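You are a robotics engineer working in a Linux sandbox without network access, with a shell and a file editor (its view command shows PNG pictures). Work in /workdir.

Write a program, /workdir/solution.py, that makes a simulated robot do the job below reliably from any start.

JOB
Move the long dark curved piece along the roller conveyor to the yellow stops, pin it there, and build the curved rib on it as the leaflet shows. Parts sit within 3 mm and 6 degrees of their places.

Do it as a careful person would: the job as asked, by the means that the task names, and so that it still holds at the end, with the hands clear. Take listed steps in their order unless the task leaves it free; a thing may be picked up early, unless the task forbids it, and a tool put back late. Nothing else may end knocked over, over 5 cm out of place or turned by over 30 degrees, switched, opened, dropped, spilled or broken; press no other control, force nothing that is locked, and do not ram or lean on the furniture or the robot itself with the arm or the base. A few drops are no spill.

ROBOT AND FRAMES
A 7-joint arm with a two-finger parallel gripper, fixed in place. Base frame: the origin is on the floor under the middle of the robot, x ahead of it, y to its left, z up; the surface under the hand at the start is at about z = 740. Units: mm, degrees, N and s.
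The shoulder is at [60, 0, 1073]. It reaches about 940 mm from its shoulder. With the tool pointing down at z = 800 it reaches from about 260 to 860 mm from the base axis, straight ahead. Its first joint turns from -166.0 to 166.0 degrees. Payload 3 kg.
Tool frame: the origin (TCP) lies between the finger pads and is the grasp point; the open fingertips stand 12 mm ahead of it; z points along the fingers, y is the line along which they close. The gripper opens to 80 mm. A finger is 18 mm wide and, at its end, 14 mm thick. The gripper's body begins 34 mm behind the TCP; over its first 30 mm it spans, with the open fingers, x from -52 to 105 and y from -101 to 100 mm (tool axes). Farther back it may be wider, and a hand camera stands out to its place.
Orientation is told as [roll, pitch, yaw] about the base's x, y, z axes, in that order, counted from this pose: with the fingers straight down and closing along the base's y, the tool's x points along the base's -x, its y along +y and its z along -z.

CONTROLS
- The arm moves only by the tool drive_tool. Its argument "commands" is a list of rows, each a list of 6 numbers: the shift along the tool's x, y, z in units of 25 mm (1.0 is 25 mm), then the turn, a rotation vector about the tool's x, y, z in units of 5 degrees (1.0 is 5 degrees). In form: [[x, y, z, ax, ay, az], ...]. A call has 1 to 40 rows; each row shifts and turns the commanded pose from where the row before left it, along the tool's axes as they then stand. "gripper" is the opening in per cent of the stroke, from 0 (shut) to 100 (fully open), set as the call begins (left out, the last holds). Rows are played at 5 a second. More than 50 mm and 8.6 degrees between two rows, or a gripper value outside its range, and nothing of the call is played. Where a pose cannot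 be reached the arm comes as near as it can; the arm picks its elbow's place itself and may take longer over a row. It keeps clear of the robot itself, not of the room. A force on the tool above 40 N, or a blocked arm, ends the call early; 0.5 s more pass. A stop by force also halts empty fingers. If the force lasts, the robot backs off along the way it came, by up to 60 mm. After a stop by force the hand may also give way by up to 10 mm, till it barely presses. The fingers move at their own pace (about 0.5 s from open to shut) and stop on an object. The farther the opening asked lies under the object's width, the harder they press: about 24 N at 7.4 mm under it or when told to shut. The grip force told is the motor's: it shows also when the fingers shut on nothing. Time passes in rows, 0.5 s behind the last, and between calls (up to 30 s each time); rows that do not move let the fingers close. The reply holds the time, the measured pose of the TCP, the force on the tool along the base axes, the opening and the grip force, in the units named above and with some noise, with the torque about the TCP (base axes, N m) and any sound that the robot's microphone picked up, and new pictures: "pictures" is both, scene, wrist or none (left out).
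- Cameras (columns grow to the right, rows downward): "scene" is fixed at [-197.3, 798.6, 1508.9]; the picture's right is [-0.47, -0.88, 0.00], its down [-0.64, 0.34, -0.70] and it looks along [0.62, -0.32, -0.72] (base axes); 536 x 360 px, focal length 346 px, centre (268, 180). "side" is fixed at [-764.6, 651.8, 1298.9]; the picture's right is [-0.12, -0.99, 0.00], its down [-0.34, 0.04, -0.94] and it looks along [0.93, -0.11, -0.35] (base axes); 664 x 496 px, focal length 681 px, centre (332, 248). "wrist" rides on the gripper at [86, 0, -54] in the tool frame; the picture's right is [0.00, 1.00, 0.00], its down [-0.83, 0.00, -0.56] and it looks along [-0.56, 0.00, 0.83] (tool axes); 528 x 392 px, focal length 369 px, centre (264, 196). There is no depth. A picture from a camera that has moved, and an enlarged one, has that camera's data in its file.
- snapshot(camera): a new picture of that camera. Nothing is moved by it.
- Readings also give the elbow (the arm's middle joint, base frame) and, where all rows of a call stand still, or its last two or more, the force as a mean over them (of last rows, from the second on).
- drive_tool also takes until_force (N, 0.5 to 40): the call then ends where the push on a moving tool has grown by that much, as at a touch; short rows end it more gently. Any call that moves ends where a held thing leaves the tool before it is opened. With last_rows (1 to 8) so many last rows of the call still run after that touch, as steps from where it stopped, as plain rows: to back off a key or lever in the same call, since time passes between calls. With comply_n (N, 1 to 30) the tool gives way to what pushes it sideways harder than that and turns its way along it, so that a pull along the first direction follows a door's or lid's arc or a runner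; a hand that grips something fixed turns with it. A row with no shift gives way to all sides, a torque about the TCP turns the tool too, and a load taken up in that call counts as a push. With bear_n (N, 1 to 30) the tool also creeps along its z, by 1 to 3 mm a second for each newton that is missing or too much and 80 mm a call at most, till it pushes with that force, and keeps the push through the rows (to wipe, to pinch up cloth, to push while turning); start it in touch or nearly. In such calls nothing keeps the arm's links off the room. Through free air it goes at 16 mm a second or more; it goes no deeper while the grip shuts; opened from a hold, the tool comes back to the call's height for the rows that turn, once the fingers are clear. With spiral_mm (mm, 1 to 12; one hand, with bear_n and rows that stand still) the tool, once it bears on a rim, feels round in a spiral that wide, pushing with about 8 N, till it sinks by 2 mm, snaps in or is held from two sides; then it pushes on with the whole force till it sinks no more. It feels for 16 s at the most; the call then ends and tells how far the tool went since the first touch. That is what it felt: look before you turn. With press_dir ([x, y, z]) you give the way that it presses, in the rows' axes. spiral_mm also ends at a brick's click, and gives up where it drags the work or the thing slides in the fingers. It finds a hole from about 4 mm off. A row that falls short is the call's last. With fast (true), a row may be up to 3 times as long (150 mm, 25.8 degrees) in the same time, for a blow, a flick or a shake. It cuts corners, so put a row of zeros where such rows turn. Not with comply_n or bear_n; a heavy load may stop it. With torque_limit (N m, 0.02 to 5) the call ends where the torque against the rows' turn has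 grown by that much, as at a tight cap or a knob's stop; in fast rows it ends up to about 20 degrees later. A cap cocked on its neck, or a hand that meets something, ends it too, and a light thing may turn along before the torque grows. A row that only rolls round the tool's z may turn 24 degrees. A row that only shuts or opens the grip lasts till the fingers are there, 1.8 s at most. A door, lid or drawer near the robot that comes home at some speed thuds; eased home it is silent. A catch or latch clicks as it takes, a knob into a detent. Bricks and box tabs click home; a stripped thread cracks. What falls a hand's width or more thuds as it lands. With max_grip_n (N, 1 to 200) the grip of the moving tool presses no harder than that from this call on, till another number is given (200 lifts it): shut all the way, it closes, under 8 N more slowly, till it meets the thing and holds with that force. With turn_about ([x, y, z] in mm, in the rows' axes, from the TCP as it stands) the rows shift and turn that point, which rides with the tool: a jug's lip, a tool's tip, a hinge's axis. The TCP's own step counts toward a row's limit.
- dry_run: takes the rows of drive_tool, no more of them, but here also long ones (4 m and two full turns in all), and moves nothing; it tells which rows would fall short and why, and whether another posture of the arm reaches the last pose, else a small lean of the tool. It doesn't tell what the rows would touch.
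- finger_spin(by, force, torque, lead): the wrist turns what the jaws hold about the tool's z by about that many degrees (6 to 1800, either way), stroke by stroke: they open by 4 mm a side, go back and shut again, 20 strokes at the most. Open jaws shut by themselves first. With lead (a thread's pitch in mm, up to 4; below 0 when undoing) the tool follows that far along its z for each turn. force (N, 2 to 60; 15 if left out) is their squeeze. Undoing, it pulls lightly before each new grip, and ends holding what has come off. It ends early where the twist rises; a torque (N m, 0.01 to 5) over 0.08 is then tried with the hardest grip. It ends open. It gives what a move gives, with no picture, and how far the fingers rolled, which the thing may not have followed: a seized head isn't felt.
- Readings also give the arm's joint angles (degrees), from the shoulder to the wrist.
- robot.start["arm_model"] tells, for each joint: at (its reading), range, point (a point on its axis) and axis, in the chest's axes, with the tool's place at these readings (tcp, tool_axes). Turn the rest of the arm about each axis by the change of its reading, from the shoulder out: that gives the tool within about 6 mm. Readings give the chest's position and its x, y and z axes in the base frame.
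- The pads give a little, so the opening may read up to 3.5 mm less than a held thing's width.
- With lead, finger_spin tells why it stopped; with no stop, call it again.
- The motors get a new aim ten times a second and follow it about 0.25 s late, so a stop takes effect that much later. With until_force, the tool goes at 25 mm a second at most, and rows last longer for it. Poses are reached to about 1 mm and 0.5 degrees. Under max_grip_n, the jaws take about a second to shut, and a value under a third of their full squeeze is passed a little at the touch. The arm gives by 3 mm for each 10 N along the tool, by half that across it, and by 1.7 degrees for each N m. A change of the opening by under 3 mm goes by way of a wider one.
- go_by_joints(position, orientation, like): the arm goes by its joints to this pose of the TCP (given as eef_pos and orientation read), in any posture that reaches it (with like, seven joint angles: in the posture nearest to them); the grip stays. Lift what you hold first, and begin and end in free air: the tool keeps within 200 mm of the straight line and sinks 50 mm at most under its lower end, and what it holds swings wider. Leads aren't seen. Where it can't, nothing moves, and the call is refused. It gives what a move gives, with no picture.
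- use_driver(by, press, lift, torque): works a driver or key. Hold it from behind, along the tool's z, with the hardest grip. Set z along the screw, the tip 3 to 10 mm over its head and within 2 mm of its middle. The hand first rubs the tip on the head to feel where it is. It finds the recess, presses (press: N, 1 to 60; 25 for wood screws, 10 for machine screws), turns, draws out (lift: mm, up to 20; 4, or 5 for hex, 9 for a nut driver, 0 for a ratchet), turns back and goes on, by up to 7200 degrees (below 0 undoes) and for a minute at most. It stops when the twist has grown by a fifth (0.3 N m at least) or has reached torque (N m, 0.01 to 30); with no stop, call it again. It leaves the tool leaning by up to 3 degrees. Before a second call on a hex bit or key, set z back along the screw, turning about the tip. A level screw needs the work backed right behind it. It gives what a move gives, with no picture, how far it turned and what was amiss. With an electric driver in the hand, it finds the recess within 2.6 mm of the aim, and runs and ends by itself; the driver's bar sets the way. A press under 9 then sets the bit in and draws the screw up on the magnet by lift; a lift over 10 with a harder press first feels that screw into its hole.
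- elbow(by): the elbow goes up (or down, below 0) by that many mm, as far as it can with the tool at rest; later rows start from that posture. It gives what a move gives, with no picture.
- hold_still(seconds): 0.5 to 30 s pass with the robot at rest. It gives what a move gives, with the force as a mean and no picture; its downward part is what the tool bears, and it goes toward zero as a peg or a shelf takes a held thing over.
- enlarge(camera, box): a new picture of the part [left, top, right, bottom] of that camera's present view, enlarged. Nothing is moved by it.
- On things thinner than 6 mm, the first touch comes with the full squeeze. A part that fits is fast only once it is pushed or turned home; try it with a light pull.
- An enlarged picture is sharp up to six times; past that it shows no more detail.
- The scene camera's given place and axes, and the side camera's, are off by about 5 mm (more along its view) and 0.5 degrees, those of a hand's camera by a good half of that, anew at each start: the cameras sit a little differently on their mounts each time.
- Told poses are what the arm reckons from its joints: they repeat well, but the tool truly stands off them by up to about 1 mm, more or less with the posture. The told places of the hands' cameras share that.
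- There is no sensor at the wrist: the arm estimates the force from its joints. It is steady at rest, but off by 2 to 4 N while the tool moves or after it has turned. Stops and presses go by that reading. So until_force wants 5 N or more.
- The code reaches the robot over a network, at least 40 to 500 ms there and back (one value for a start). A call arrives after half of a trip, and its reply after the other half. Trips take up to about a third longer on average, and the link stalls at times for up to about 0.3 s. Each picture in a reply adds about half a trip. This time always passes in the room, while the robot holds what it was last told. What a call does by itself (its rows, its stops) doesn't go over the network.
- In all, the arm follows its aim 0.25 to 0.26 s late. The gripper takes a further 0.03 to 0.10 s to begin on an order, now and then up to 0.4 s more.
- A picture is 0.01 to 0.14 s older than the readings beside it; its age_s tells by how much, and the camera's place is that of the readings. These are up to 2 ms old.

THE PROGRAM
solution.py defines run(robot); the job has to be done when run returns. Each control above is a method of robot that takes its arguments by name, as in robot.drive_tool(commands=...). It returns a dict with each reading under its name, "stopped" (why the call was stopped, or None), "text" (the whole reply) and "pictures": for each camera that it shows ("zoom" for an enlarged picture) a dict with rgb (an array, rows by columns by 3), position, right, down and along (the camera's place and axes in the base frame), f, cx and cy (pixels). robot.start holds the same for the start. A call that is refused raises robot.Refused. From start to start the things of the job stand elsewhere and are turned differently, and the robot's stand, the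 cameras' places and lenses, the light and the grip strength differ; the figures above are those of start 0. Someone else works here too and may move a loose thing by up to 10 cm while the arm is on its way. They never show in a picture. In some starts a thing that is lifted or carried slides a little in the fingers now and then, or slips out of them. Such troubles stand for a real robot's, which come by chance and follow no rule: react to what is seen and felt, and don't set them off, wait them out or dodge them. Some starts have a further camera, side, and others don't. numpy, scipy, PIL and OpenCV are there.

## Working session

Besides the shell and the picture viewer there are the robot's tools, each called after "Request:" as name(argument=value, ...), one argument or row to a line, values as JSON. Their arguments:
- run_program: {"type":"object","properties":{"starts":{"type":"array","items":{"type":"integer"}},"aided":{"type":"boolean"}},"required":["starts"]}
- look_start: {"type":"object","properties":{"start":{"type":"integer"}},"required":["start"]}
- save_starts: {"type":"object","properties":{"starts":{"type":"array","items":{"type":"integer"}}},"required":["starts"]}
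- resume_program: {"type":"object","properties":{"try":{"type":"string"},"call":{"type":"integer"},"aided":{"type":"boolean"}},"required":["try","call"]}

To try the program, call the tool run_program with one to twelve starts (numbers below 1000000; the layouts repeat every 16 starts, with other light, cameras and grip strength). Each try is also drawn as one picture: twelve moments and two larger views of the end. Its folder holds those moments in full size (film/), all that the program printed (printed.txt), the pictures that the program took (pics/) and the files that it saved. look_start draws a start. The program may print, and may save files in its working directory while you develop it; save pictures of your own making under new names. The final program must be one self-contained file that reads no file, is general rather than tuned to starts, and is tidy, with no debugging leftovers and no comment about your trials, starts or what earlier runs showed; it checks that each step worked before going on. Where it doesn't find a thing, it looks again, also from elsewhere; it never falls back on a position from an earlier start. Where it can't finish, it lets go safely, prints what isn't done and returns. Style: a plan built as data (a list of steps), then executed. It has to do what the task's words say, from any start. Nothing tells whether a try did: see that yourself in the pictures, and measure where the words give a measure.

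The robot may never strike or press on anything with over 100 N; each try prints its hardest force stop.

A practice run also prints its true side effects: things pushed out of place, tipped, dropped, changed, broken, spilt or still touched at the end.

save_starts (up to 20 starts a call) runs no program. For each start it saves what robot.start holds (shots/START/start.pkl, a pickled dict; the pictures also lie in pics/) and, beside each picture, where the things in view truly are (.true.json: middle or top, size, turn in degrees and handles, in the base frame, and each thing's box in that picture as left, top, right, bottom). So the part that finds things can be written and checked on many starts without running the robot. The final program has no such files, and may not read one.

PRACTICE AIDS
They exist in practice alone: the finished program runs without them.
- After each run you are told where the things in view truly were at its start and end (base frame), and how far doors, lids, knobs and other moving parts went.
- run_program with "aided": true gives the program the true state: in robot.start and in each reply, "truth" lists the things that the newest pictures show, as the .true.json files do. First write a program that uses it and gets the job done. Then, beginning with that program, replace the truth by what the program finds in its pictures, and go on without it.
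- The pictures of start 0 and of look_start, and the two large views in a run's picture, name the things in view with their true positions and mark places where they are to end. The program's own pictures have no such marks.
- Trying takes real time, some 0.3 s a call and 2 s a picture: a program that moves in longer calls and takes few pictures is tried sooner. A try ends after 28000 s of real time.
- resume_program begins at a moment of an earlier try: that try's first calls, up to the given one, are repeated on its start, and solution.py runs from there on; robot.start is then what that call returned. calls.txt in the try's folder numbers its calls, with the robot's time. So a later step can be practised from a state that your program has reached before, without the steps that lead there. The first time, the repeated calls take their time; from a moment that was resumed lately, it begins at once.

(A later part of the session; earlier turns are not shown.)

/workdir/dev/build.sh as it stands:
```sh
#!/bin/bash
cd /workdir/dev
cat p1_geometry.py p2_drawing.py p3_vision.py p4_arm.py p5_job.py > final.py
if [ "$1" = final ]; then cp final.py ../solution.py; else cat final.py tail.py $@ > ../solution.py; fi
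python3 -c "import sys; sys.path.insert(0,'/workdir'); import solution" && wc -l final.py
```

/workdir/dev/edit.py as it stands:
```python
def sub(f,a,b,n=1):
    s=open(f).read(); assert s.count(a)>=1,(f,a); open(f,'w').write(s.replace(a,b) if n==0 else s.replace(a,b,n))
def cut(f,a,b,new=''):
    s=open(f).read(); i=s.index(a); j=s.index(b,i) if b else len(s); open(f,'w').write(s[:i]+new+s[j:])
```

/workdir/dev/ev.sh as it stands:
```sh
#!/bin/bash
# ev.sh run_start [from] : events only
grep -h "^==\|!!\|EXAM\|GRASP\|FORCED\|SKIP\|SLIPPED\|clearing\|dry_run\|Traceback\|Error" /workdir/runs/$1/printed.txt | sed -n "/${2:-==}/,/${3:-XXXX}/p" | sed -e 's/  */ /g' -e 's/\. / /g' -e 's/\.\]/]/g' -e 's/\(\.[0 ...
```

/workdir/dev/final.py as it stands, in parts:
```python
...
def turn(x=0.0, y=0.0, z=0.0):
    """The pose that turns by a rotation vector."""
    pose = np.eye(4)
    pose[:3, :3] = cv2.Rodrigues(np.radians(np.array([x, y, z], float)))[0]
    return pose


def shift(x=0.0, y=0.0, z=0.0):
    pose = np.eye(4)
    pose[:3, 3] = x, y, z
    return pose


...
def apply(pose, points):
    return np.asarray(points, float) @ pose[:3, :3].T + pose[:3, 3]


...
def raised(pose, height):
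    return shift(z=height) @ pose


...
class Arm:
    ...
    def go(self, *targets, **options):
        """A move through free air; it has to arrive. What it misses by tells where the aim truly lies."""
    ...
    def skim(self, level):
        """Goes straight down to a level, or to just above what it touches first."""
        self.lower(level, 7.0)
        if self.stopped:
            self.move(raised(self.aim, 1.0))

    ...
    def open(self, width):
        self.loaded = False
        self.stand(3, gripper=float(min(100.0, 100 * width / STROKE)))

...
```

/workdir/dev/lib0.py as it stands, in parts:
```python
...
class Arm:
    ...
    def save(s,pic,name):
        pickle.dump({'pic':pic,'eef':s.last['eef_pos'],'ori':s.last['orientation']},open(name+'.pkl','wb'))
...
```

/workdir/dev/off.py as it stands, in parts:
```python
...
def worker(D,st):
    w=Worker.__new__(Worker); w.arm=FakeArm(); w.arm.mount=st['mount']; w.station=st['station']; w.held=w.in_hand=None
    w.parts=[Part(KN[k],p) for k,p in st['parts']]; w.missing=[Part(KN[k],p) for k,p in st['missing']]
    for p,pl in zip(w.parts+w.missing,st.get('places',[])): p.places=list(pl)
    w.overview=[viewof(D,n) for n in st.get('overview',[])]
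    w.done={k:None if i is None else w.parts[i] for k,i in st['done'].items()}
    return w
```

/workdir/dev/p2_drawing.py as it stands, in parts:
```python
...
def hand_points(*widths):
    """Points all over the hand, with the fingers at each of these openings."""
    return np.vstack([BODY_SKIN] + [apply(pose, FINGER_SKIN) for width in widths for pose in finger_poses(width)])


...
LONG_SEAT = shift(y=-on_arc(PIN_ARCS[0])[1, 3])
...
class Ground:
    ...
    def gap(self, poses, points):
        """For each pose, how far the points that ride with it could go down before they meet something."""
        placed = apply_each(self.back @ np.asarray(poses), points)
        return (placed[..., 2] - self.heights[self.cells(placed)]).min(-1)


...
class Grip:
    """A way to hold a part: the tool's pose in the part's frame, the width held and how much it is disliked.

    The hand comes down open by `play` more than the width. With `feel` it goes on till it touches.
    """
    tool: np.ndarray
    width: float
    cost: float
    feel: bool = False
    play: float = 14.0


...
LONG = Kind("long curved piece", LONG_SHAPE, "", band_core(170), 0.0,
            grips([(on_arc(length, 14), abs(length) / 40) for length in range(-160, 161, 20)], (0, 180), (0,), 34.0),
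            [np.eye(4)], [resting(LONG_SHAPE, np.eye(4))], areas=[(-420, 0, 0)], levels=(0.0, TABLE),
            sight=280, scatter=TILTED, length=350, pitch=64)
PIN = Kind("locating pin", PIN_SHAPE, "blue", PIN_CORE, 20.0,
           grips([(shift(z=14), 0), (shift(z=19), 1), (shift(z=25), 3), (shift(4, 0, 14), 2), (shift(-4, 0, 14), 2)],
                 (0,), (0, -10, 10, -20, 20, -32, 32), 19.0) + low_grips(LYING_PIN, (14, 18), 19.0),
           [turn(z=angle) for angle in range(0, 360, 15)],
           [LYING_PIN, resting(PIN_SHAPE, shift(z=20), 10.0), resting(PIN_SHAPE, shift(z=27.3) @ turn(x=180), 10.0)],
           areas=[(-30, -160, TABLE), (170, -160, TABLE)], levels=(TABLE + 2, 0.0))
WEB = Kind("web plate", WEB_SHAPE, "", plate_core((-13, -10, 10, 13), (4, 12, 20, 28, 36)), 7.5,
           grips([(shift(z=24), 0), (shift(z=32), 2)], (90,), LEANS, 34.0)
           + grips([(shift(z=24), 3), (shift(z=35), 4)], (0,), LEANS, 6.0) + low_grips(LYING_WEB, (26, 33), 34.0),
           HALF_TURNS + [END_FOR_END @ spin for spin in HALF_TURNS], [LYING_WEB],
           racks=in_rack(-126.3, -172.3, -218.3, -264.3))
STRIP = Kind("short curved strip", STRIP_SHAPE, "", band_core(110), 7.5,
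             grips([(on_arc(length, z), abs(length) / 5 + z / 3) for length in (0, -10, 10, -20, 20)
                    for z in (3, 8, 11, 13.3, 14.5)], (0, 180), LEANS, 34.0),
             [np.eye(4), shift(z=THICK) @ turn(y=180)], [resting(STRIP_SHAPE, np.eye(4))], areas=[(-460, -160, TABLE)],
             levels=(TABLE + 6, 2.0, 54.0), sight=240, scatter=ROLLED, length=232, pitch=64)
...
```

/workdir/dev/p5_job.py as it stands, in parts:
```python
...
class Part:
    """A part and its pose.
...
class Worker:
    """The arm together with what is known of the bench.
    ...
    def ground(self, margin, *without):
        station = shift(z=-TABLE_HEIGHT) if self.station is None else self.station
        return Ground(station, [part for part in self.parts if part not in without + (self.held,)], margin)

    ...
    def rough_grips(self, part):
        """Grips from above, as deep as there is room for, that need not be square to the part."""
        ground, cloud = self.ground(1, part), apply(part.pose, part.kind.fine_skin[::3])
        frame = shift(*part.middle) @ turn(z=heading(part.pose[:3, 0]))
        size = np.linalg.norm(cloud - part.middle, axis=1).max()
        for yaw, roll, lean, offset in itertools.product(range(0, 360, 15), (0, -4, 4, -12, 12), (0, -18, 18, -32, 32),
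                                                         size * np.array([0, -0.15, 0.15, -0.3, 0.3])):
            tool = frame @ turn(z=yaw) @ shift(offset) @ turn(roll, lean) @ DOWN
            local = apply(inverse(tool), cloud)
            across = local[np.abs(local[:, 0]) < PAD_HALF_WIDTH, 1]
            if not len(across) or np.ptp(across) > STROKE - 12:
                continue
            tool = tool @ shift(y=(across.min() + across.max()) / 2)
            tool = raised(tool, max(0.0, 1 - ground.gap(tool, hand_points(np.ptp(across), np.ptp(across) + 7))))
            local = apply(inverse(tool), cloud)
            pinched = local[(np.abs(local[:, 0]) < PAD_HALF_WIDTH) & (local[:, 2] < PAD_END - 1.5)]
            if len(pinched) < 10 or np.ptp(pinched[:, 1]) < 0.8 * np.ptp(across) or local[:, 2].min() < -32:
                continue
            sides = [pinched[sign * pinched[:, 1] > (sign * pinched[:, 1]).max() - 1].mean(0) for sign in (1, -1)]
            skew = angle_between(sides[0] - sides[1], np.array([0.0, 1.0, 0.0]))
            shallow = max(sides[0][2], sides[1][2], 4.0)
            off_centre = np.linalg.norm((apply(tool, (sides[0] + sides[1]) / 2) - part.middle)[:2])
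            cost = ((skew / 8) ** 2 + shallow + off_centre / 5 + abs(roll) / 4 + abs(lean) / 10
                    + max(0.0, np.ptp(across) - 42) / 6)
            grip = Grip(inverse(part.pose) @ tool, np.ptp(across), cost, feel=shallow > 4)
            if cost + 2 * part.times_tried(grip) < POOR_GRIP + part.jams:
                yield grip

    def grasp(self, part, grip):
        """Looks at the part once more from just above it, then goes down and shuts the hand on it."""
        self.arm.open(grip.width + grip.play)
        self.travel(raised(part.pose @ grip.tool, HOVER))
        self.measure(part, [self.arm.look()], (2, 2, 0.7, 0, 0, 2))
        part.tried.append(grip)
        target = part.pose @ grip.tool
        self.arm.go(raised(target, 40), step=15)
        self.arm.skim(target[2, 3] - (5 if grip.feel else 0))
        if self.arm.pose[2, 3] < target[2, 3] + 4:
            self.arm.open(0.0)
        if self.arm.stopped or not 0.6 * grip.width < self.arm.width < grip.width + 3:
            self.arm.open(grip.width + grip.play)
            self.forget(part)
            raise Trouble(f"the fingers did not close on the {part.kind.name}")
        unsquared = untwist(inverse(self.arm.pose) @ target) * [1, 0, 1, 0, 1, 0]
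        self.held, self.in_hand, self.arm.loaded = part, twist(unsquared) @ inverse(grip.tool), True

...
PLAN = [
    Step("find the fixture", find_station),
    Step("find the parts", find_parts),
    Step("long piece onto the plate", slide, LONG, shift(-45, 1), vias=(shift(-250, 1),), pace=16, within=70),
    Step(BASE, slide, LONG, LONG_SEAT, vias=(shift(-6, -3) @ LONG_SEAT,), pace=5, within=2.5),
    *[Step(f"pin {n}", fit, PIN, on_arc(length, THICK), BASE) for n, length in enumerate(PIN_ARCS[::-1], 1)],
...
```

View /workdir/t.png

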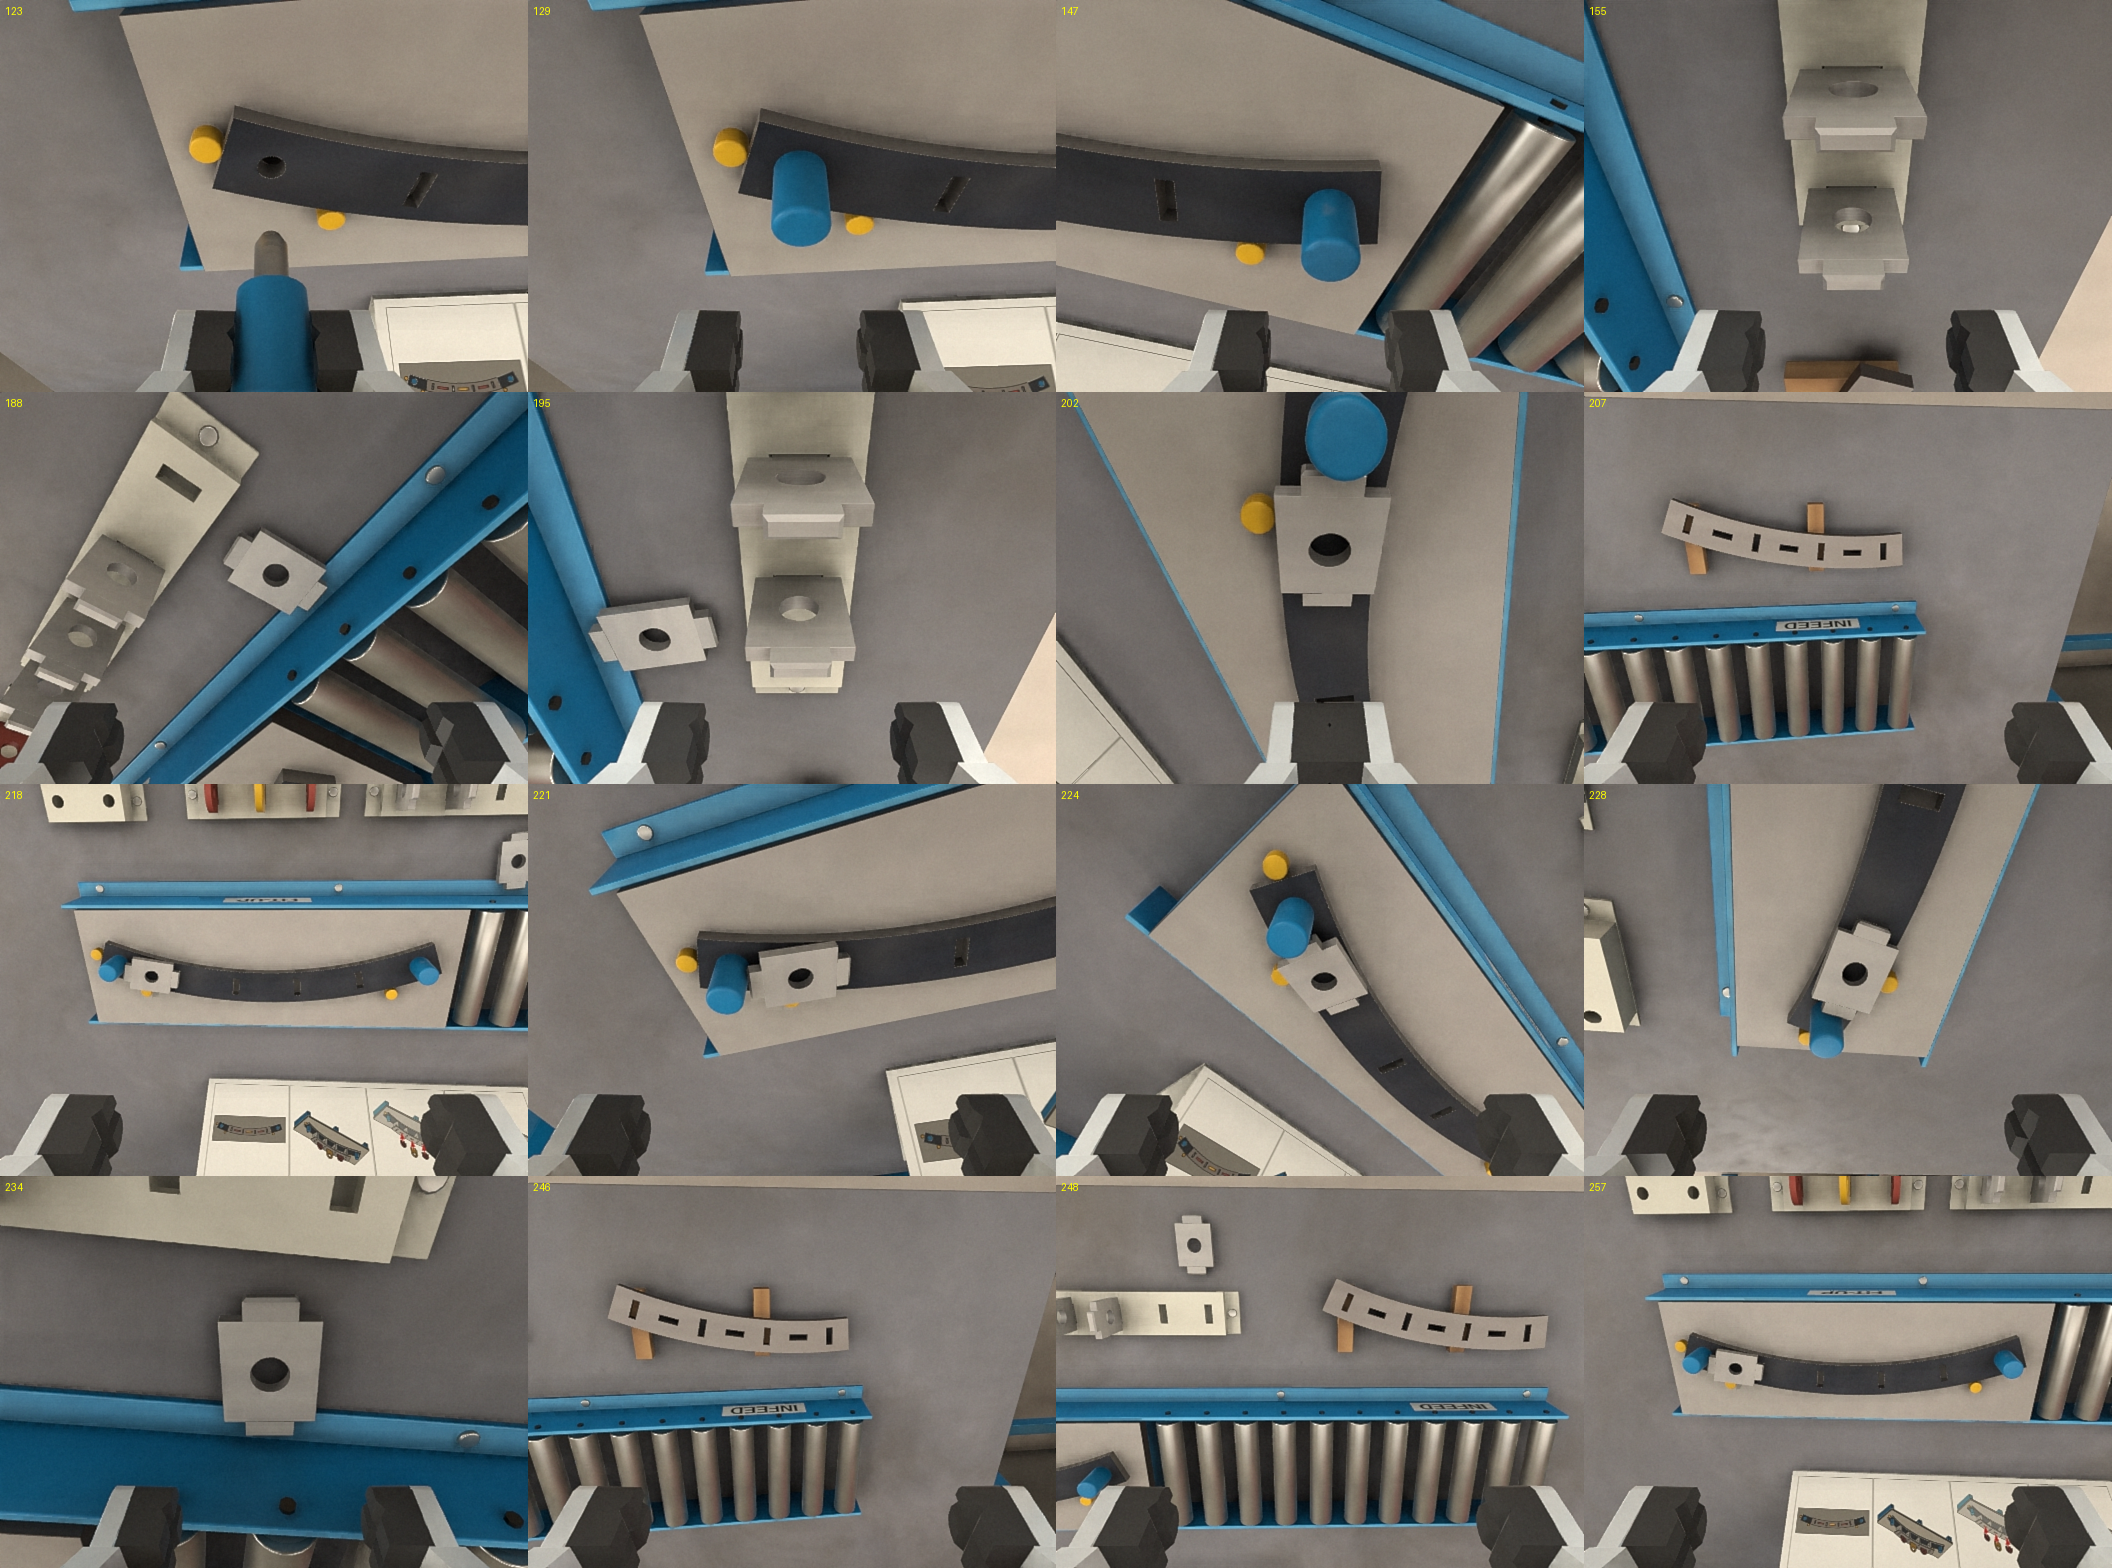

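```bash
cd /workdir/runs/054_start74; python3 - <<'EOF'
from PIL import Image, ImageDraw
import json
ns=[260,266,287,289,292,296,310,316,323]
W,H=528,392
im=Image.new('RGB',(3*W,3*H))
for k,n in enumerate(ns):
    p=Image.open(f'pics/{n:03d}_wrist.png').convert('RGB'); ImageDraw.Draw(p).text((5,5),str(n),fill=(255,255,0))
    im.paste(p,(k%3*W,k//3*H))
im.save('/workdir/t.png')
EOF
sed -n 196,245p calls.txt | tr '\n' ';'
```

```text
196 348.2 s drive_tool;197 351.4 s drive_tool;198 352.2 s drive_tool;199 353.2 s drive_tool;200 358.2 s drive_tool;201 359.1 s drive_tool;202 361.0 s drive_tool;203 364.0 s drive_tool;204 368.8 s drive_tool;205 370.1 s drive_tool;206 371.5 s drive_tool;207 374.3 s drive_tool;208 375.7 s drive_tool;209 376.4 s drive_tool;210 378.2 s drive_tool;211 378.9 s drive_tool;212 381.8 s drive_tool;213 382.5 s drive_tool;214 384.6 s drive_tool;215 386.2 s drive_tool;216 388.2 s drive_tool;217 389.0 s drive_tool;218 391.4 s drive_tool;219 392.2 s drive_tool;220 394.1 s dry_run;221 396.8 s drive_tool;222 397.6 s drive_tool;223 405.3 s dry_run;224 406.2 s dry_run;225 407.2 s dry_run;226 408.6 s drive_tool;227 411.8 s drive_tool;228 412.6 s drive_tool;229 413.6 s drive_tool;230 419.0 s drive_tool;231 420.4 s drive_tool;232 426.6 s drive_tool;233 430.8 s drive_tool;234 432.1 s drive_tool;235 433.5 s drive_tool;236 438.0 s drive_tool;237 438.9 s drive_tool;238 440.3 s drive_tool;239 441.1 s drive_tool;240 442.9 s drive_tool;241 443.6 s drive_tool;242 445.8 s drive_tool;243 446.6 s drive_tool;244 448.8 s drive_tool;245 449.5 s drive_tool;
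```

View /workdir/t.png

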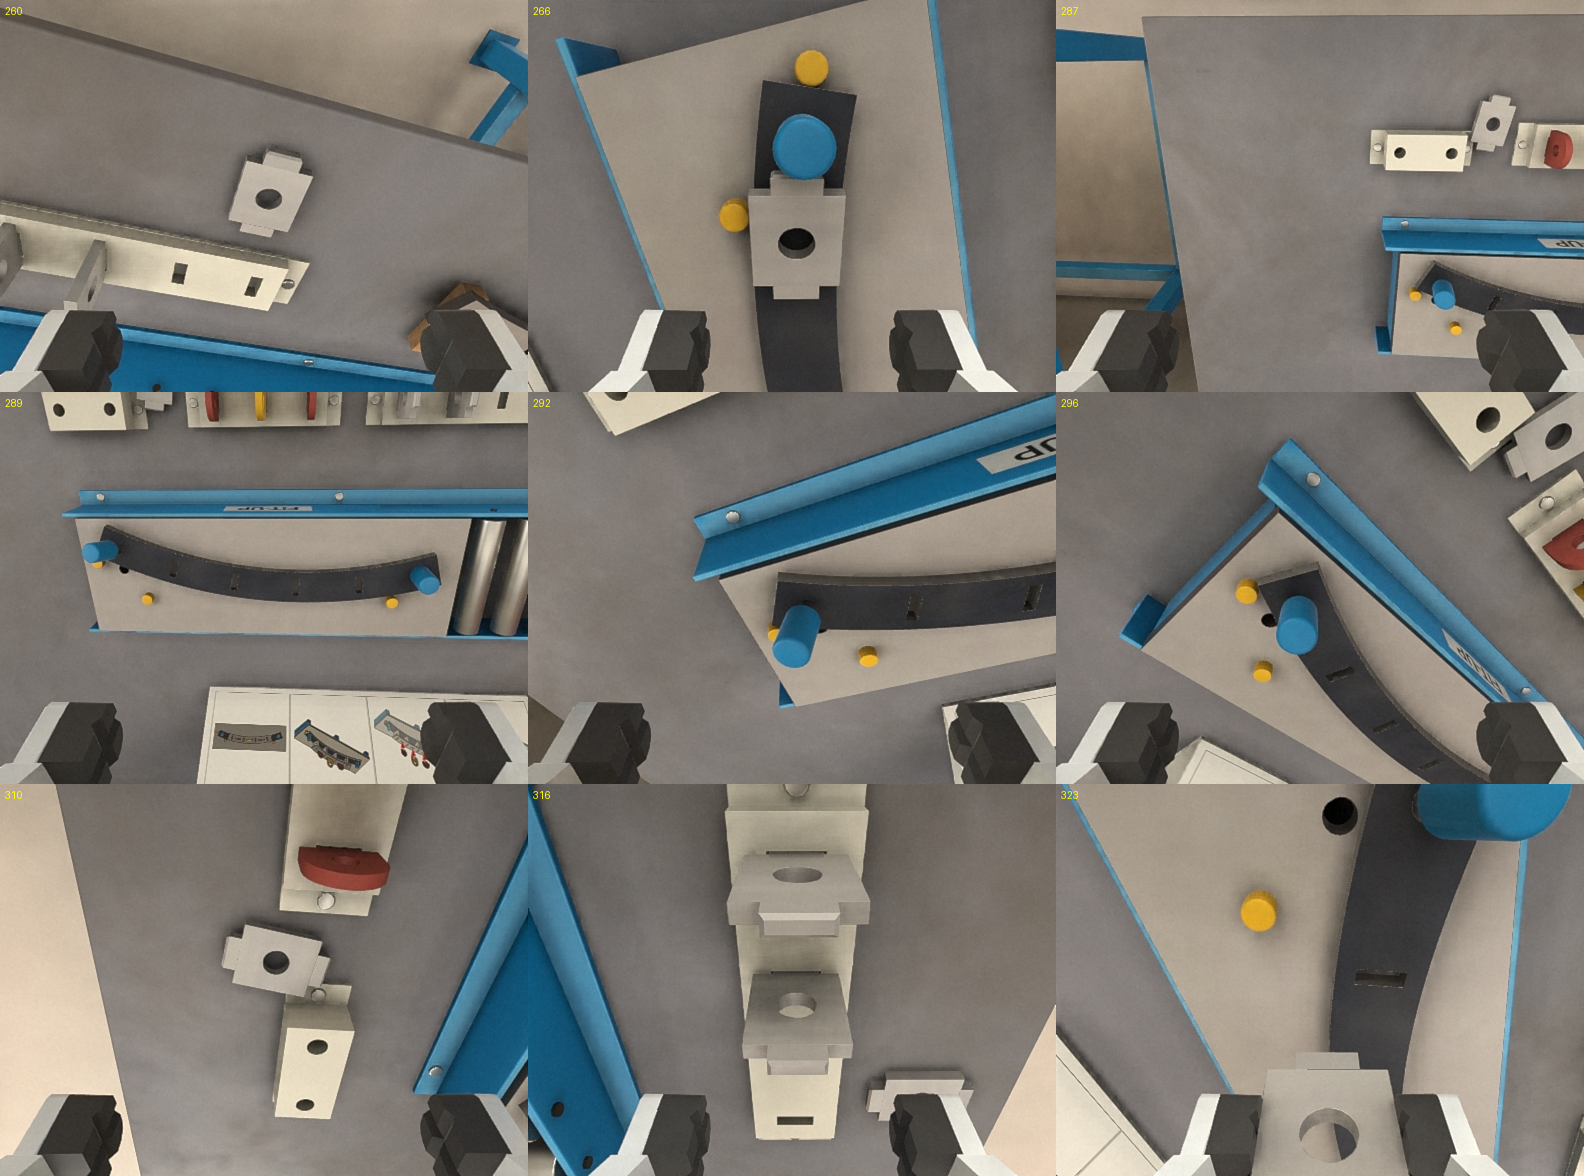

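```bash
cd /workdir/dev; python3 - <<'EOF'
from edit import *
f='p5_job.py'
sub(f,'''            tool = raised(tool, max(0.0, 1 - ground.gap(tool, hand_points(np.ptp(across), np.ptp(across) + 7))))
''','''            tool = raised(tool, max(0.0, 1 - ground.gap(tool, hand_points(*np.ptp(across) + np.array([-4, 7])))))
''')
sub(f,'''        self.arm.go(raised(target, 40), step=15)
        self.arm.skim(target[2, 3] - (5 if grip.feel else 0))
''','''        floored = self.ground(0, part).gap(target, hand_points(grip.width + grip.play)) < 4
        self.arm.go(raised(target, 40), step=15)
        self.arm.skim(target[2, 3] - (5 if grip.feel and floored else 0))
''')
sub(f,'pace=16, within=70','pace=16, within=120')
sub('p2_drawing.py','With `feel` it goes on till it touches.','With `feel` it goes on till it touches a near floor.')
EOF
cat > x_res74.py <<'EOF'

_fs = PLAN[0].action
def _fs1(worker, step):
    _fs(worker, step)
    S = worker.station
    piece = Part(LONG, S @ LONG_SEAT, [S @ LONG_SEAT]); worker.parts.append(piece)
    worker.done[PLAN[2].name] = worker.done[PLAN[3].name] = piece
    for s in PLAN[4:6]:
        pin = Part(PIN, piece.pose @ s.seat, [piece.pose @ s.seat]); worker.parts.append(pin); worker.done[s.name] = pin
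    worker.missing = [p for p in worker.missing if p.kind is STRIP]
PLAN[0].action = _fs1
EOF
./build.sh x_res74.py; awk 'length>120' final.py
```

```text
1678 final.py
```

Request:
resume_program(
  try="054_start74",
  call=222,
  aided=true,
)

```text
start 74: the program ran to its end; ended at 1645 s after 575 calls; force stops 0; side effects: none; picture: runs/055_start74/film.png
truly, at the start (base frame, mm): long dark curved piece middle [363.0, 766.0, 792.0], turned -45.0 degrees; short curved strip middle [206.0, 706.0, 756.0], turned -54.0 degrees; web plate middle [369.0, 537.0, 771.0], turned 45.0 degrees; web plate middle [401.0, 504.0, 771.0], turned 45.0 degrees; web plate middle [434.0, 472.0, 771.0], turned 45.0 degrees; web plate middle [466.0, 439.0, 771.0], turned 45.0 degrees; fixing lug middle [526.0, 379.0, 764.0], turned 45.0 degrees; lifting eye middle [559.0, 346.0, 773.0], turned 45.0 degrees; fixing lug middle [591.0, 314.0, 764.0], turned 45.0 degrees; locating pin middle [515.0, 297.0, 764.0], turned -111.0 degrees; locating pin middle [696.0, 155.0, 764.0], turned -85.0 degrees; conveyor roller middle [520.0, 626.0, 776.0], turned to 0.0 degrees (shut 0.0, open 360.0); conveyor roller middle [492.0, 654.0, 776.0], turned to 0.0 degrees (shut 0.0, open 360.0); conveyor roller middle [463.0, 682.0, 776.0], turned to 0.0 degrees (shut 0.0, open 360.0); conveyor roller middle [435.0, 711.0, 776.0], turned to -0.0 degrees (shut 0.0, open 360.0); conveyor roller middle [407.0, 739.0, 776.0], turned to -0.0 degrees (shut 0.0, open 360.0)
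truly, at the end (base frame, mm): long dark curved piece middle [675.0, 469.0, 792.0], turned -45.0 degrees; short curved strip middle [206.0, 706.0, 756.0], turned -54.0 degrees; web plate middle [328.0, 483.0, 743.0], turned -45.0 degrees; web plate middle [759.0, 386.0, 803.0], turned 31.0 degrees; web plate middle [434.0, 472.0, 771.0], turned 45.0 degrees; web plate middle [466.0, 439.0, 771.0], turned 45.0 degrees; fixing lug middle [526.0, 379.0, 764.0], turned 45.0 degrees; lifting eye middle [559.0, 346.0, 773.0], turned 45.0 degrees; fixing lug middle [591.0, 314.0, 764.0], turned 45.0 degrees; locating pin middle [559.0, 570.0, 800.0], turned -113.0 degrees; locating pin middle [776.0, 354.0, 800.0], turned -74.0 degrees; conveyor roller middle [520.0, 626.0, 776.0], turned to 1038.1 degrees (shut 0.0, open 360.0)
truly, parts that move: conveyor roller turns from 0 (shut) to 360 (open) degrees: 0 at the start, 0 to 1038.1 on the way, 1038.1 at the end; conveyor roller turns from 0 (shut) to 360 (open) degrees: 0 at the start, 0 to 1205.5 on the way, 1205.5 at the end; conveyor roller turns from 0 (shut) to 360 (open) degrees: 0 at the start, 0 to 1205.6 on the way, 1205.6 at the end; conveyor roller turns from 0 (shut) to 360 (open) degrees: -0 at the start, -0 to 1095.8 on the way, 1095.8 at the end; conveyor roller turns from 0 (shut) to 360 (open) degrees: -0 at the start, -0.1 to 957.3 on the way, 957.3 at the end; conveyor roller turns from 0 (shut) to 360 (open) degrees: 0 at the start, 0 to 1038.1 on the way, 1038.1 at the end; conveyor roller turns from 0 (shut) to 360 (open) degrees: -0 at the start, -0 to 287.9 on the way, 287.9 at the end; conveyor roller turns from 0 (shut) to 360 (open) degrees: -0 at the start, -0 to 445.3 on the way, 445.3 at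 the end
                                                                                                                                                                                                                                                                                                                                                                                                                                                                                                                                                                                                                                                                                                                                                                                                                                                                                                                                                                                                                                                                                                                                                                                                                                                                                                                                                                                                                                                                                                                                                                                                                                                                                                                                                                                                                                                                                                                                                   .
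SLIPS [] TROUBLES ['find the parts: a web plate is nowhere to be seen', 'find the parts: a web plate is nowhere to be seen', 'find the parts: a web plate is nowhere to be seen', 'find the parts: a web plate is nowhere to be seen', 'find the parts: a web plate is nowhere to be seen', 'find the parts: a web plate is nowhere to be seen', 'find the parts: a web plate is nowhere to be seen', 'find the parts: a web plate is nowhere to be seen'] LEFT ['find the parts', 'web 1', 'web 2', 'web 3', 'web 4', 'check the pins and webs', 'short strip', 'lug 1', 'lug 2', 'lifting eye', 'check the rib'] cpu 449 calls 414 views 205
```

```bash
cd /workdir/dev; cat >> x_res74.py <<'EOF'
_leads = Worker.leads
_HINTS = [shift(759, 386, 800) @ turn(z=31) @ WEB.rests[0].pose, shift(328, 483, 740) @ turn(z=-45) @ WEB.rests[0].pose,
          shift(617, 258, 742) @ turn(z=-54) @ WEB.rests[0].pose]
def _leads1(self, sought, views, news):
    if sought.kind is WEB and "find the parts" not in self.done:
        for h in _HINTS:
            if np.linalg.norm([min(np.linalg.norm(p.middle - apply(h, WEB.centre)) for p in self.parts)]) > 15: yield h, 0.62
    yield from _leads(self, sought, views, news)
Worker.leads = _leads1
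MOST_TRIES = 3
del PLAN[8:]
EOF
./build.sh x_res74.py; ./ev.sh 055_start74 | head -12
```

```text
1678 final.py
== find the fixture (call 0, cpu 1)
== find the parts (call 21, cpu 1)
 EXAM#0 web plate guess [-254 -246 -45] -> [-254 -246 -45 -0 -127 -127] tilt 90 sup 0.8 views 1 true err 0.6 tilt 90
 EXAM#1 web plate guess [-537 -144 -42] -> [-548 -166 -21 26 99 23] tilt 102 sup 0.4 views 3 true err 280.6 tilt 90
 EXAM#2 web plate guess [-403 -49 5] -> [-387 -52 21 -67 73 73] tilt 90 sup 0.5 views 3 true err 243.4 tilt 90
 EXAM#3 web plate guess [-519 -142 -42] -> [-481 -165 -38 22 -40 -19] tilt 46 sup 0.4 views 3 true err 247.0 tilt 90
 EXAM#4 web plate guess [ 185 -154 -43] -> [ 211 -180 -21 -147 -9 88] tilt 118 sup 0.3 views 3 true err 207.9 tilt 79
 EXAM#5 web plate guess [-361 21 6] -> [-347 38 37 19 -132 -52] tilt 124 sup 0.4 views 3 true err 282.8 tilt 0
 EXAM#6 web plate guess [-366 -50 6] -> [-378 -52 21 -79 53 52] tilt 91 sup 0.4 views 3 true err 238.4 tilt 90
 EXAM#7 short curved strip guess [-499 -146 -38] -> [-498 -147 -36 0 -0 -9] tilt 0 sup 0.9 views 1 true err 0.3 tilt 0
!! trouble: a web plate is nowhere to be seen
== find the parts (call 108, cpu 69)
```

Request:
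resume_program(
  try="054_start74",
  call=222,
  aided=true,
)

```text
start 74: the program ran to its end; ended at 631 s after 149 calls; force stops 0; side effects: none; picture: runs/056_start74/film.png
truly, at the start (base frame, mm): long dark curved piece middle [363.0, 766.0, 792.0], turned -45.0 degrees; short curved strip middle [206.0, 706.0, 756.0], turned -54.0 degrees; web plate middle [369.0, 537.0, 771.0], turned 45.0 degrees; web plate middle [401.0, 504.0, 771.0], turned 45.0 degrees; web plate middle [434.0, 472.0, 771.0], turned 45.0 degrees; web plate middle [466.0, 439.0, 771.0], turned 45.0 degrees; fixing lug middle [526.0, 379.0, 764.0], turned 45.0 degrees; lifting eye middle [559.0, 346.0, 773.0], turned 45.0 degrees; fixing lug middle [591.0, 314.0, 764.0], turned 45.0 degrees; locating pin middle [515.0, 297.0, 764.0], turned -111.0 degrees; locating pin middle [696.0, 155.0, 764.0], turned -85.0 degrees; conveyor roller middle [520.0, 626.0, 776.0], turned to 0.0 degrees (shut 0.0, open 360.0); conveyor roller middle [492.0, 654.0, 776.0], turned to 0.0 degrees (shut 0.0, open 360.0); conveyor roller middle [463.0, 682.0, 776.0], turned to 0.0 degrees (shut 0.0, open 360.0); conveyor roller middle [435.0, 711.0, 776.0], turned to -0.0 degrees (shut 0.0, open 360.0); conveyor roller middle [407.0, 739.0, 776.0], turned to -0.0 degrees (shut 0.0, open 360.0)
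truly, at the end (base frame, mm): long dark curved piece middle [675.0, 470.0, 792.0], turned -45.0 degrees; short curved strip middle [206.0, 706.0, 756.0], turned -54.0 degrees; web plate middle [328.0, 483.0, 743.0], turned -45.0 degrees; web plate middle [753.0, 372.0, 799.0], turned -18.0 degrees; web plate middle [709.0, 458.0, 816.0], turned 41.0 degrees; web plate middle [747.0, 407.0, 816.0], turned 33.0 degrees; fixing lug middle [526.0, 379.0, 764.0], turned 45.0 degrees; lifting eye middle [559.0, 346.0, 773.0], turned 45.0 degrees; fixing lug middle [591.0, 314.0, 764.0], turned 45.0 degrees; locating pin middle [560.0, 571.0, 800.0], turned -78.0 degrees; locating pin middle [776.0, 355.0, 800.0], turned -42.0 degrees; conveyor roller middle [520.0, 626.0, 776.0], turned to 1038.1 degrees (shut 0.0, open 360.0); curved rib leaflet middle [780.0, 754.0, 873.0], turned -45.0 degrees; conveyor roller middle [492.0, 654.0, 776.0], turned to 1205.5 degrees (shut 0.0, open 360.0); conveyor roller middle [463.0, 682.0, 776.0], turned to 1205.6 degrees (shut 0.0, open 360.0); conveyor roller middle [435.0, 711.0, 776.0], turned to 1095.8 degrees (shut 0.0, open 360.0)
truly, parts that move: conveyor roller turns from 0 (shut) to 360 (open) degrees: 0 at the start, 0 to 1038.1 on the way, 1038.1 at the end; conveyor roller turns from 0 (shut) to 360 (open) degrees: 0 at the start, 0 to 1205.5 on the way, 1205.5 at the end; conveyor roller turns from 0 (shut) to 360 (open) degrees: 0 at the start, 0 to 1205.6 on the way, 1205.6 at the end; conveyor roller turns from 0 (shut) to 360 (open) degrees: -0 at the start, -0 to 1095.8 on the way, 1095.8 at the end; conveyor roller turns from 0 (shut) to 360 (open) degrees: -0 at the start, -0 to 957.3 on the way, 957.3 at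 the end; conveyor roller turns from 0 (shut) to 360 (open) degrees: 1038.1 at the start, 1038.1 to 1038.1 on the way, 1038.1 at the end; conveyor roller turns from 0 (shut) to 360 (open) degrees: 287.9 at the start, 287.9 to 287.9 on the way, 287.9 at the end; conveyor roller turns from 0 (shut) to 360 (open) degrees: 445.3 at the start, 445.3 to 445.3 on the way, 445.3 at the end
99  0.64 -1.02 86.02] moved [-0.08  0.01  0.72  0.54 -0.94  0.17]
The rib is built.
.                                                                                                                                                                                                                                                                                                                                                                                                                                                                                                                                                                                                                                                                                                                                                                                                                                                                                                                                                                                                                                                                                                                                                                                                                                                                                                                                                                                                                                                                                                                                                                                                                                                                                                                                                                                                                                                                                                                                                                                                          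                                                                                                                                                                                                                                                                                                                                                                                  .
SLIPS ['web 1'] TROUBLES ['web 1: the fingers did not close on the web plate'] LEFT [] cpu 33 calls 115 views 41
```

```bash
cd /workdir/dev; ./ev.sh 056_start74 | head -40; grep -A9 "GRASP web" ../runs/056_start74/printed.txt | head -40 | cut -c1-200
```

```text
== find the fixture (call 0, cpu 1)
== find the parts (call 21, cpu 1)
 EXAM#0 web plate guess [99 15 14] -> [99 15 11 67 54 63] tilt 80 sup 0.9 views 1 true err 0.8 tilt 79
 EXAM#1 web plate guess [-255 -206 -46] -> [-254 -206 -45 90 0 -0] tilt 90 sup 0.8 views 1 true err 0.8 tilt 90
 EXAM#2 short curved strip guess [-498 -146 -38] -> [-498 -148 -35 -0 -0 -9] tilt 0 sup 0.8 views 1 true err 1.8 tilt 0
== web 1 (call 48, cpu 7)
 GRASP web plate at [99.3 14.8 11.3 66.6 53.5 62.6] grip [ 5.9 9.7 15.3 -61.7 4.8 56.3] w 52.5 cost 11.9 play 14.0 feel True
!! trouble: the fingers did not close on the web plate
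== web 1 (call 59, cpu 16)
 EXAM#3 web plate guess [124 -28 -8] -> [134 -22 11 -88 -21 21] tilt 90 sup 0.8 views 3 true err 1.2 tilt 90
 GRASP web plate at [-172.3 -159.5 -37.3 0 0 90 ] grip [ 0 0 24 0 -0 90] w 34.0 cost 0.0 play 14.0 feel False
 c70 t548 [-138.4 -138.1 73.8] SLIPPED stopped in row 7: th
!! trouble: the part has slipped out of the hand
== web 1 (call 95, cpu 25)
 EXAM#4 web plate guess [-172 -159 -37] -> [-172 -159 -37 0 -0 90] tilt 0 sup 0.8 views 1 true err 1.1 tilt 0
 GRASP web plate at [-126.3 -159.5 -37.3 0 0 90 ] grip [ 0 0 24 0 -6 0] w 6.0 cost 3.6 play 14.0 feel False
== web 2 (call 130, cpu 30)
 GRASP web plate at [-172.1 -159.4 -37.2 0.1 -0.0 90.3] grip [ 0 0 24 0 -6 0] w 6.0 cost 3.6 play 14.0 feel False
   GRASP web plate at [99.32 14.8  11.39 66.66 53.58 62.62] grip [  5.97   9.74  15.37 -61.77   4.85  56.38] w 52.5 cost 11.9 play 14.0 feel True
  c33 t469 [-465.05 -200.66  105.58] lean 5.0 yaw 0.0 st 559 w 66.0 f [-2.4 -0.3 -0.7]  
  c34 t473 [114.26  17.5   74.18] lean 31.6 yaw 47.5 st 654 w 66.0 f [-0.7  1.3 -2.2]  
  c35 t474 [113.91  17.57  74.18] lean 31.6 yaw 47.5 st 654 w 66.0 f [-0.7  1.  -2. ]  
   fit#18 WEB_SHAPE v[17] sup 0.75 at [98.3  15.14 10.5  66.59 53.71 62.77] moved [-0.42  0.99 -0.89  0.   -0.    0.19]
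  c36 t475 [112.42  18.06  63.38] lean 32.0 yaw 47.3 st 655 w 66.0 f [-0.5 -0.5 -0.8]  
  c37 t480 [112.07  18.98  22.08] lean 32.0 yaw 47.2 st 662 w 66.0 f [-0.6 -0.2  1.3] stopped in row 24: the force on the tool changed b 
  c38 t481 [112.21  18.84  23.18] lean 32.0 yaw 47.3 st 661 w 66.0 f [-0.3  0.7  0.4]  
  c39 t483 [112.49  18.98  23.28] lean 31.9 yaw 47.1 st 662 w 17.2 f [-0.5  0.3  0.1]  
  c40 t484 [112.28  18.77  23.18] lean 32.2 yaw 47.1 st 661 w 66.8 f [-0.4  0.3 -1.2]  
--
   GRASP web plate at [-172.3 -159.5  -37.3    0.     0.    90. ] grip [ 0.  0. 24.  0. -0. 90.] w 34.0 cost 0.0 play 14.0 feel False
  c63 t532 [ 97.82 -31.66 123.28] lean 0.1 yaw -66.7 st 666 w 47.8 f [1.  0.8 3.1]  
  c64 t537 [-172.27 -158.93   37.78] lean 0.1 yaw 83.3 st 516 w 47.8 f [-0.8  0.7 -2.2]  
  c65 t538 [-172.27 -158.93   37.78] lean 0.0 yaw 83.4 st 516 w 47.8 f [-1.2  0.6 -2.1]  
   fit#38 WEB_SHAPE v[27] sup 0.96 at [-172.5  -159.37  -37.26    0.     -0.     90.39] moved [-0.04  0.23  0.04 -0.    0.    0.39]
  c66 t538 [-172.69 -159.5    27.38] lean 0.1 yaw 83.8 st 516 w 47.8 f [-1.2  0.8 -1.7]  
  c67 t544 [-172.34 -159.42  -12.52] lean 0.1 yaw 83.8 st 521 w 47.8 f [ 1.2 -0.1  1. ]  
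  c68 t545 [-172.27 -159.5   -12.42] lean 0.1 yaw 83.9 st 521 w 33.8 f [ 1.  -0.2  1.1]  
  c69 t546 [-171.91 -159.14    3.28] lean 0.1 yaw 83.8 st 519 w 33.8 f [ 0.2  0.3 -0.6]  
  c70 t548 [-138.41 -138.19   73.88] SLIPPED stopped in row 7: th
--
   GRASP web plate at [-126.3 -159.5  -37.3    0.     0.    90. ] grip [ 0.  0. 24.  0. -6.  0.] w 6.0 cost 3.6 play 14.0 feel False
  c87 t578 [-168.63 -194.78   91.38] lean 5.0 yaw -0.3 st 460 w 20.5 f [-0.2  0.1  1.7]  
  c88 t579 [-126.09 -159.39   36.98] lean 6.2 yaw -2.3 st 491 w 20.5 f [0.3 0.1 1.5]  
  c89 t580 [-126.23 -159.53   37.08] lean 6.2 yaw -2.3 st 491 w 20.5 f [0.4 0.1 1.5]  
   fit#48 WEB_SHAPE v[35] sup 0.85 at [-126.08 -158.98  -37.3    -0.      0.     89.92] moved [ 0.52  0.21 -0.   -0.    0.   -0.08]
  c90 t580 [-126.38 -159.39   26.88] lean 6.2 yaw -2.3 st 492 w 20.5 f [1.  0.9 2.8]  
  c91 t586 [-126.45 -158.61  -14.12] lean 6.2 yaw -2.3 st 500 w 20.5 f [-0.3 -0.4 -1. ]  
  c92 t587 [-126.45 -158.61  -13.92] lean 5.7 yaw -2.3 st 501 w 5.8 f [-0.1 -0.7 -1.3]  
  c93 t588 [-126.59 -158.05    1.08] lean 5.7 yaw -2.4 st 499 w 5.8 f [-0.7 -1.4 -2.8]  
  c94 t592 [94.82 17.41 72.48] lean 5.7 yaw 1.9 st 691 w 5.8 f [-0.6 -0.7 -0.3]  
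--
   GRASP web plate at [-172.14 -159.4   -37.29    0.17   -0.04   90.39] grip [ 0.  0. 24.  0. -6.  0.] w 6.0 cost 3.6 play 14.0 feel False
  c101 t605 [94.46 16.63 80.88] lean 5.8 yaw 1.9 st 690 w 19.8 f [ 0.2 -0.7 -0.9]  
  c102 t608 [-172.55 -159.5    36.88] lean 6.2 yaw -6.8 st 495 w 19.8 f [-1.4 -1.9  0.8]  
  c103 t608 [-172.13 -159.21   36.68] lean 6.1 yaw -6.7 st 495 w 19.8 f [-1.4 -1.8  0.7]  
   fit#54 WEB_SHAPE v[38] sup 0.85 at [-171.94 -159.34  -37.27    0.17   -0.04   90.2 ] moved [ 0.18 -0.1   0.02 -0.    0.   -0.19]
  c104 t610 [-172.41 -159.07   26.38] lean 6.1 yaw -6.8 st 496 w 19.8 f [-0.8 -1.1  0.8]  
  c105 t614 [-172.27 -159.07  -13.12] lean 6.1 yaw -6.7 st 503 w 19.8 f [ 1.7  0.1 -0.4]  
```

```bash
cd /workdir/dev; ./build.sh final; cmp final.py ../solution.py && echo same; awk 'length>120' final.py; diff old8/final.py final.py
```

```text
1678 final.py
same
337c337
<     The hand comes down open by `play` more than the width. With `feel` it goes on till it touches.
---
>     The hand comes down open by `play` more than the width. With `feel` it goes on till it touches a near floor.
1316c1316
<             tool = raised(tool, max(0.0, 1 - ground.gap(tool, hand_points(np.ptp(across), np.ptp(across) + 7))))
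---
>             tool = raised(tool, max(0.0, 1 - ground.gap(tool, hand_points(*np.ptp(across) + np.array([-4, 7])))))
1337a1338
>         floored = self.ground(0, part).gap(target, hand_points(grip.width + grip.play)) < 4
1339c1340
<         self.arm.skim(target[2, 3] - (5 if grip.feel else 0))
---
>         self.arm.skim(target[2, 3] - (5 if grip.feel and floored else 0))
1649c1650
<     Step("long piece onto the plate", slide, LONG, shift(-45, 1), vias=(shift(-250, 1),), pace=16, within=70),
---
>     Step("long piece onto the plate", slide, LONG, shift(-45, 1), vias=(shift(-250, 1),), pace=16, within=120),
```

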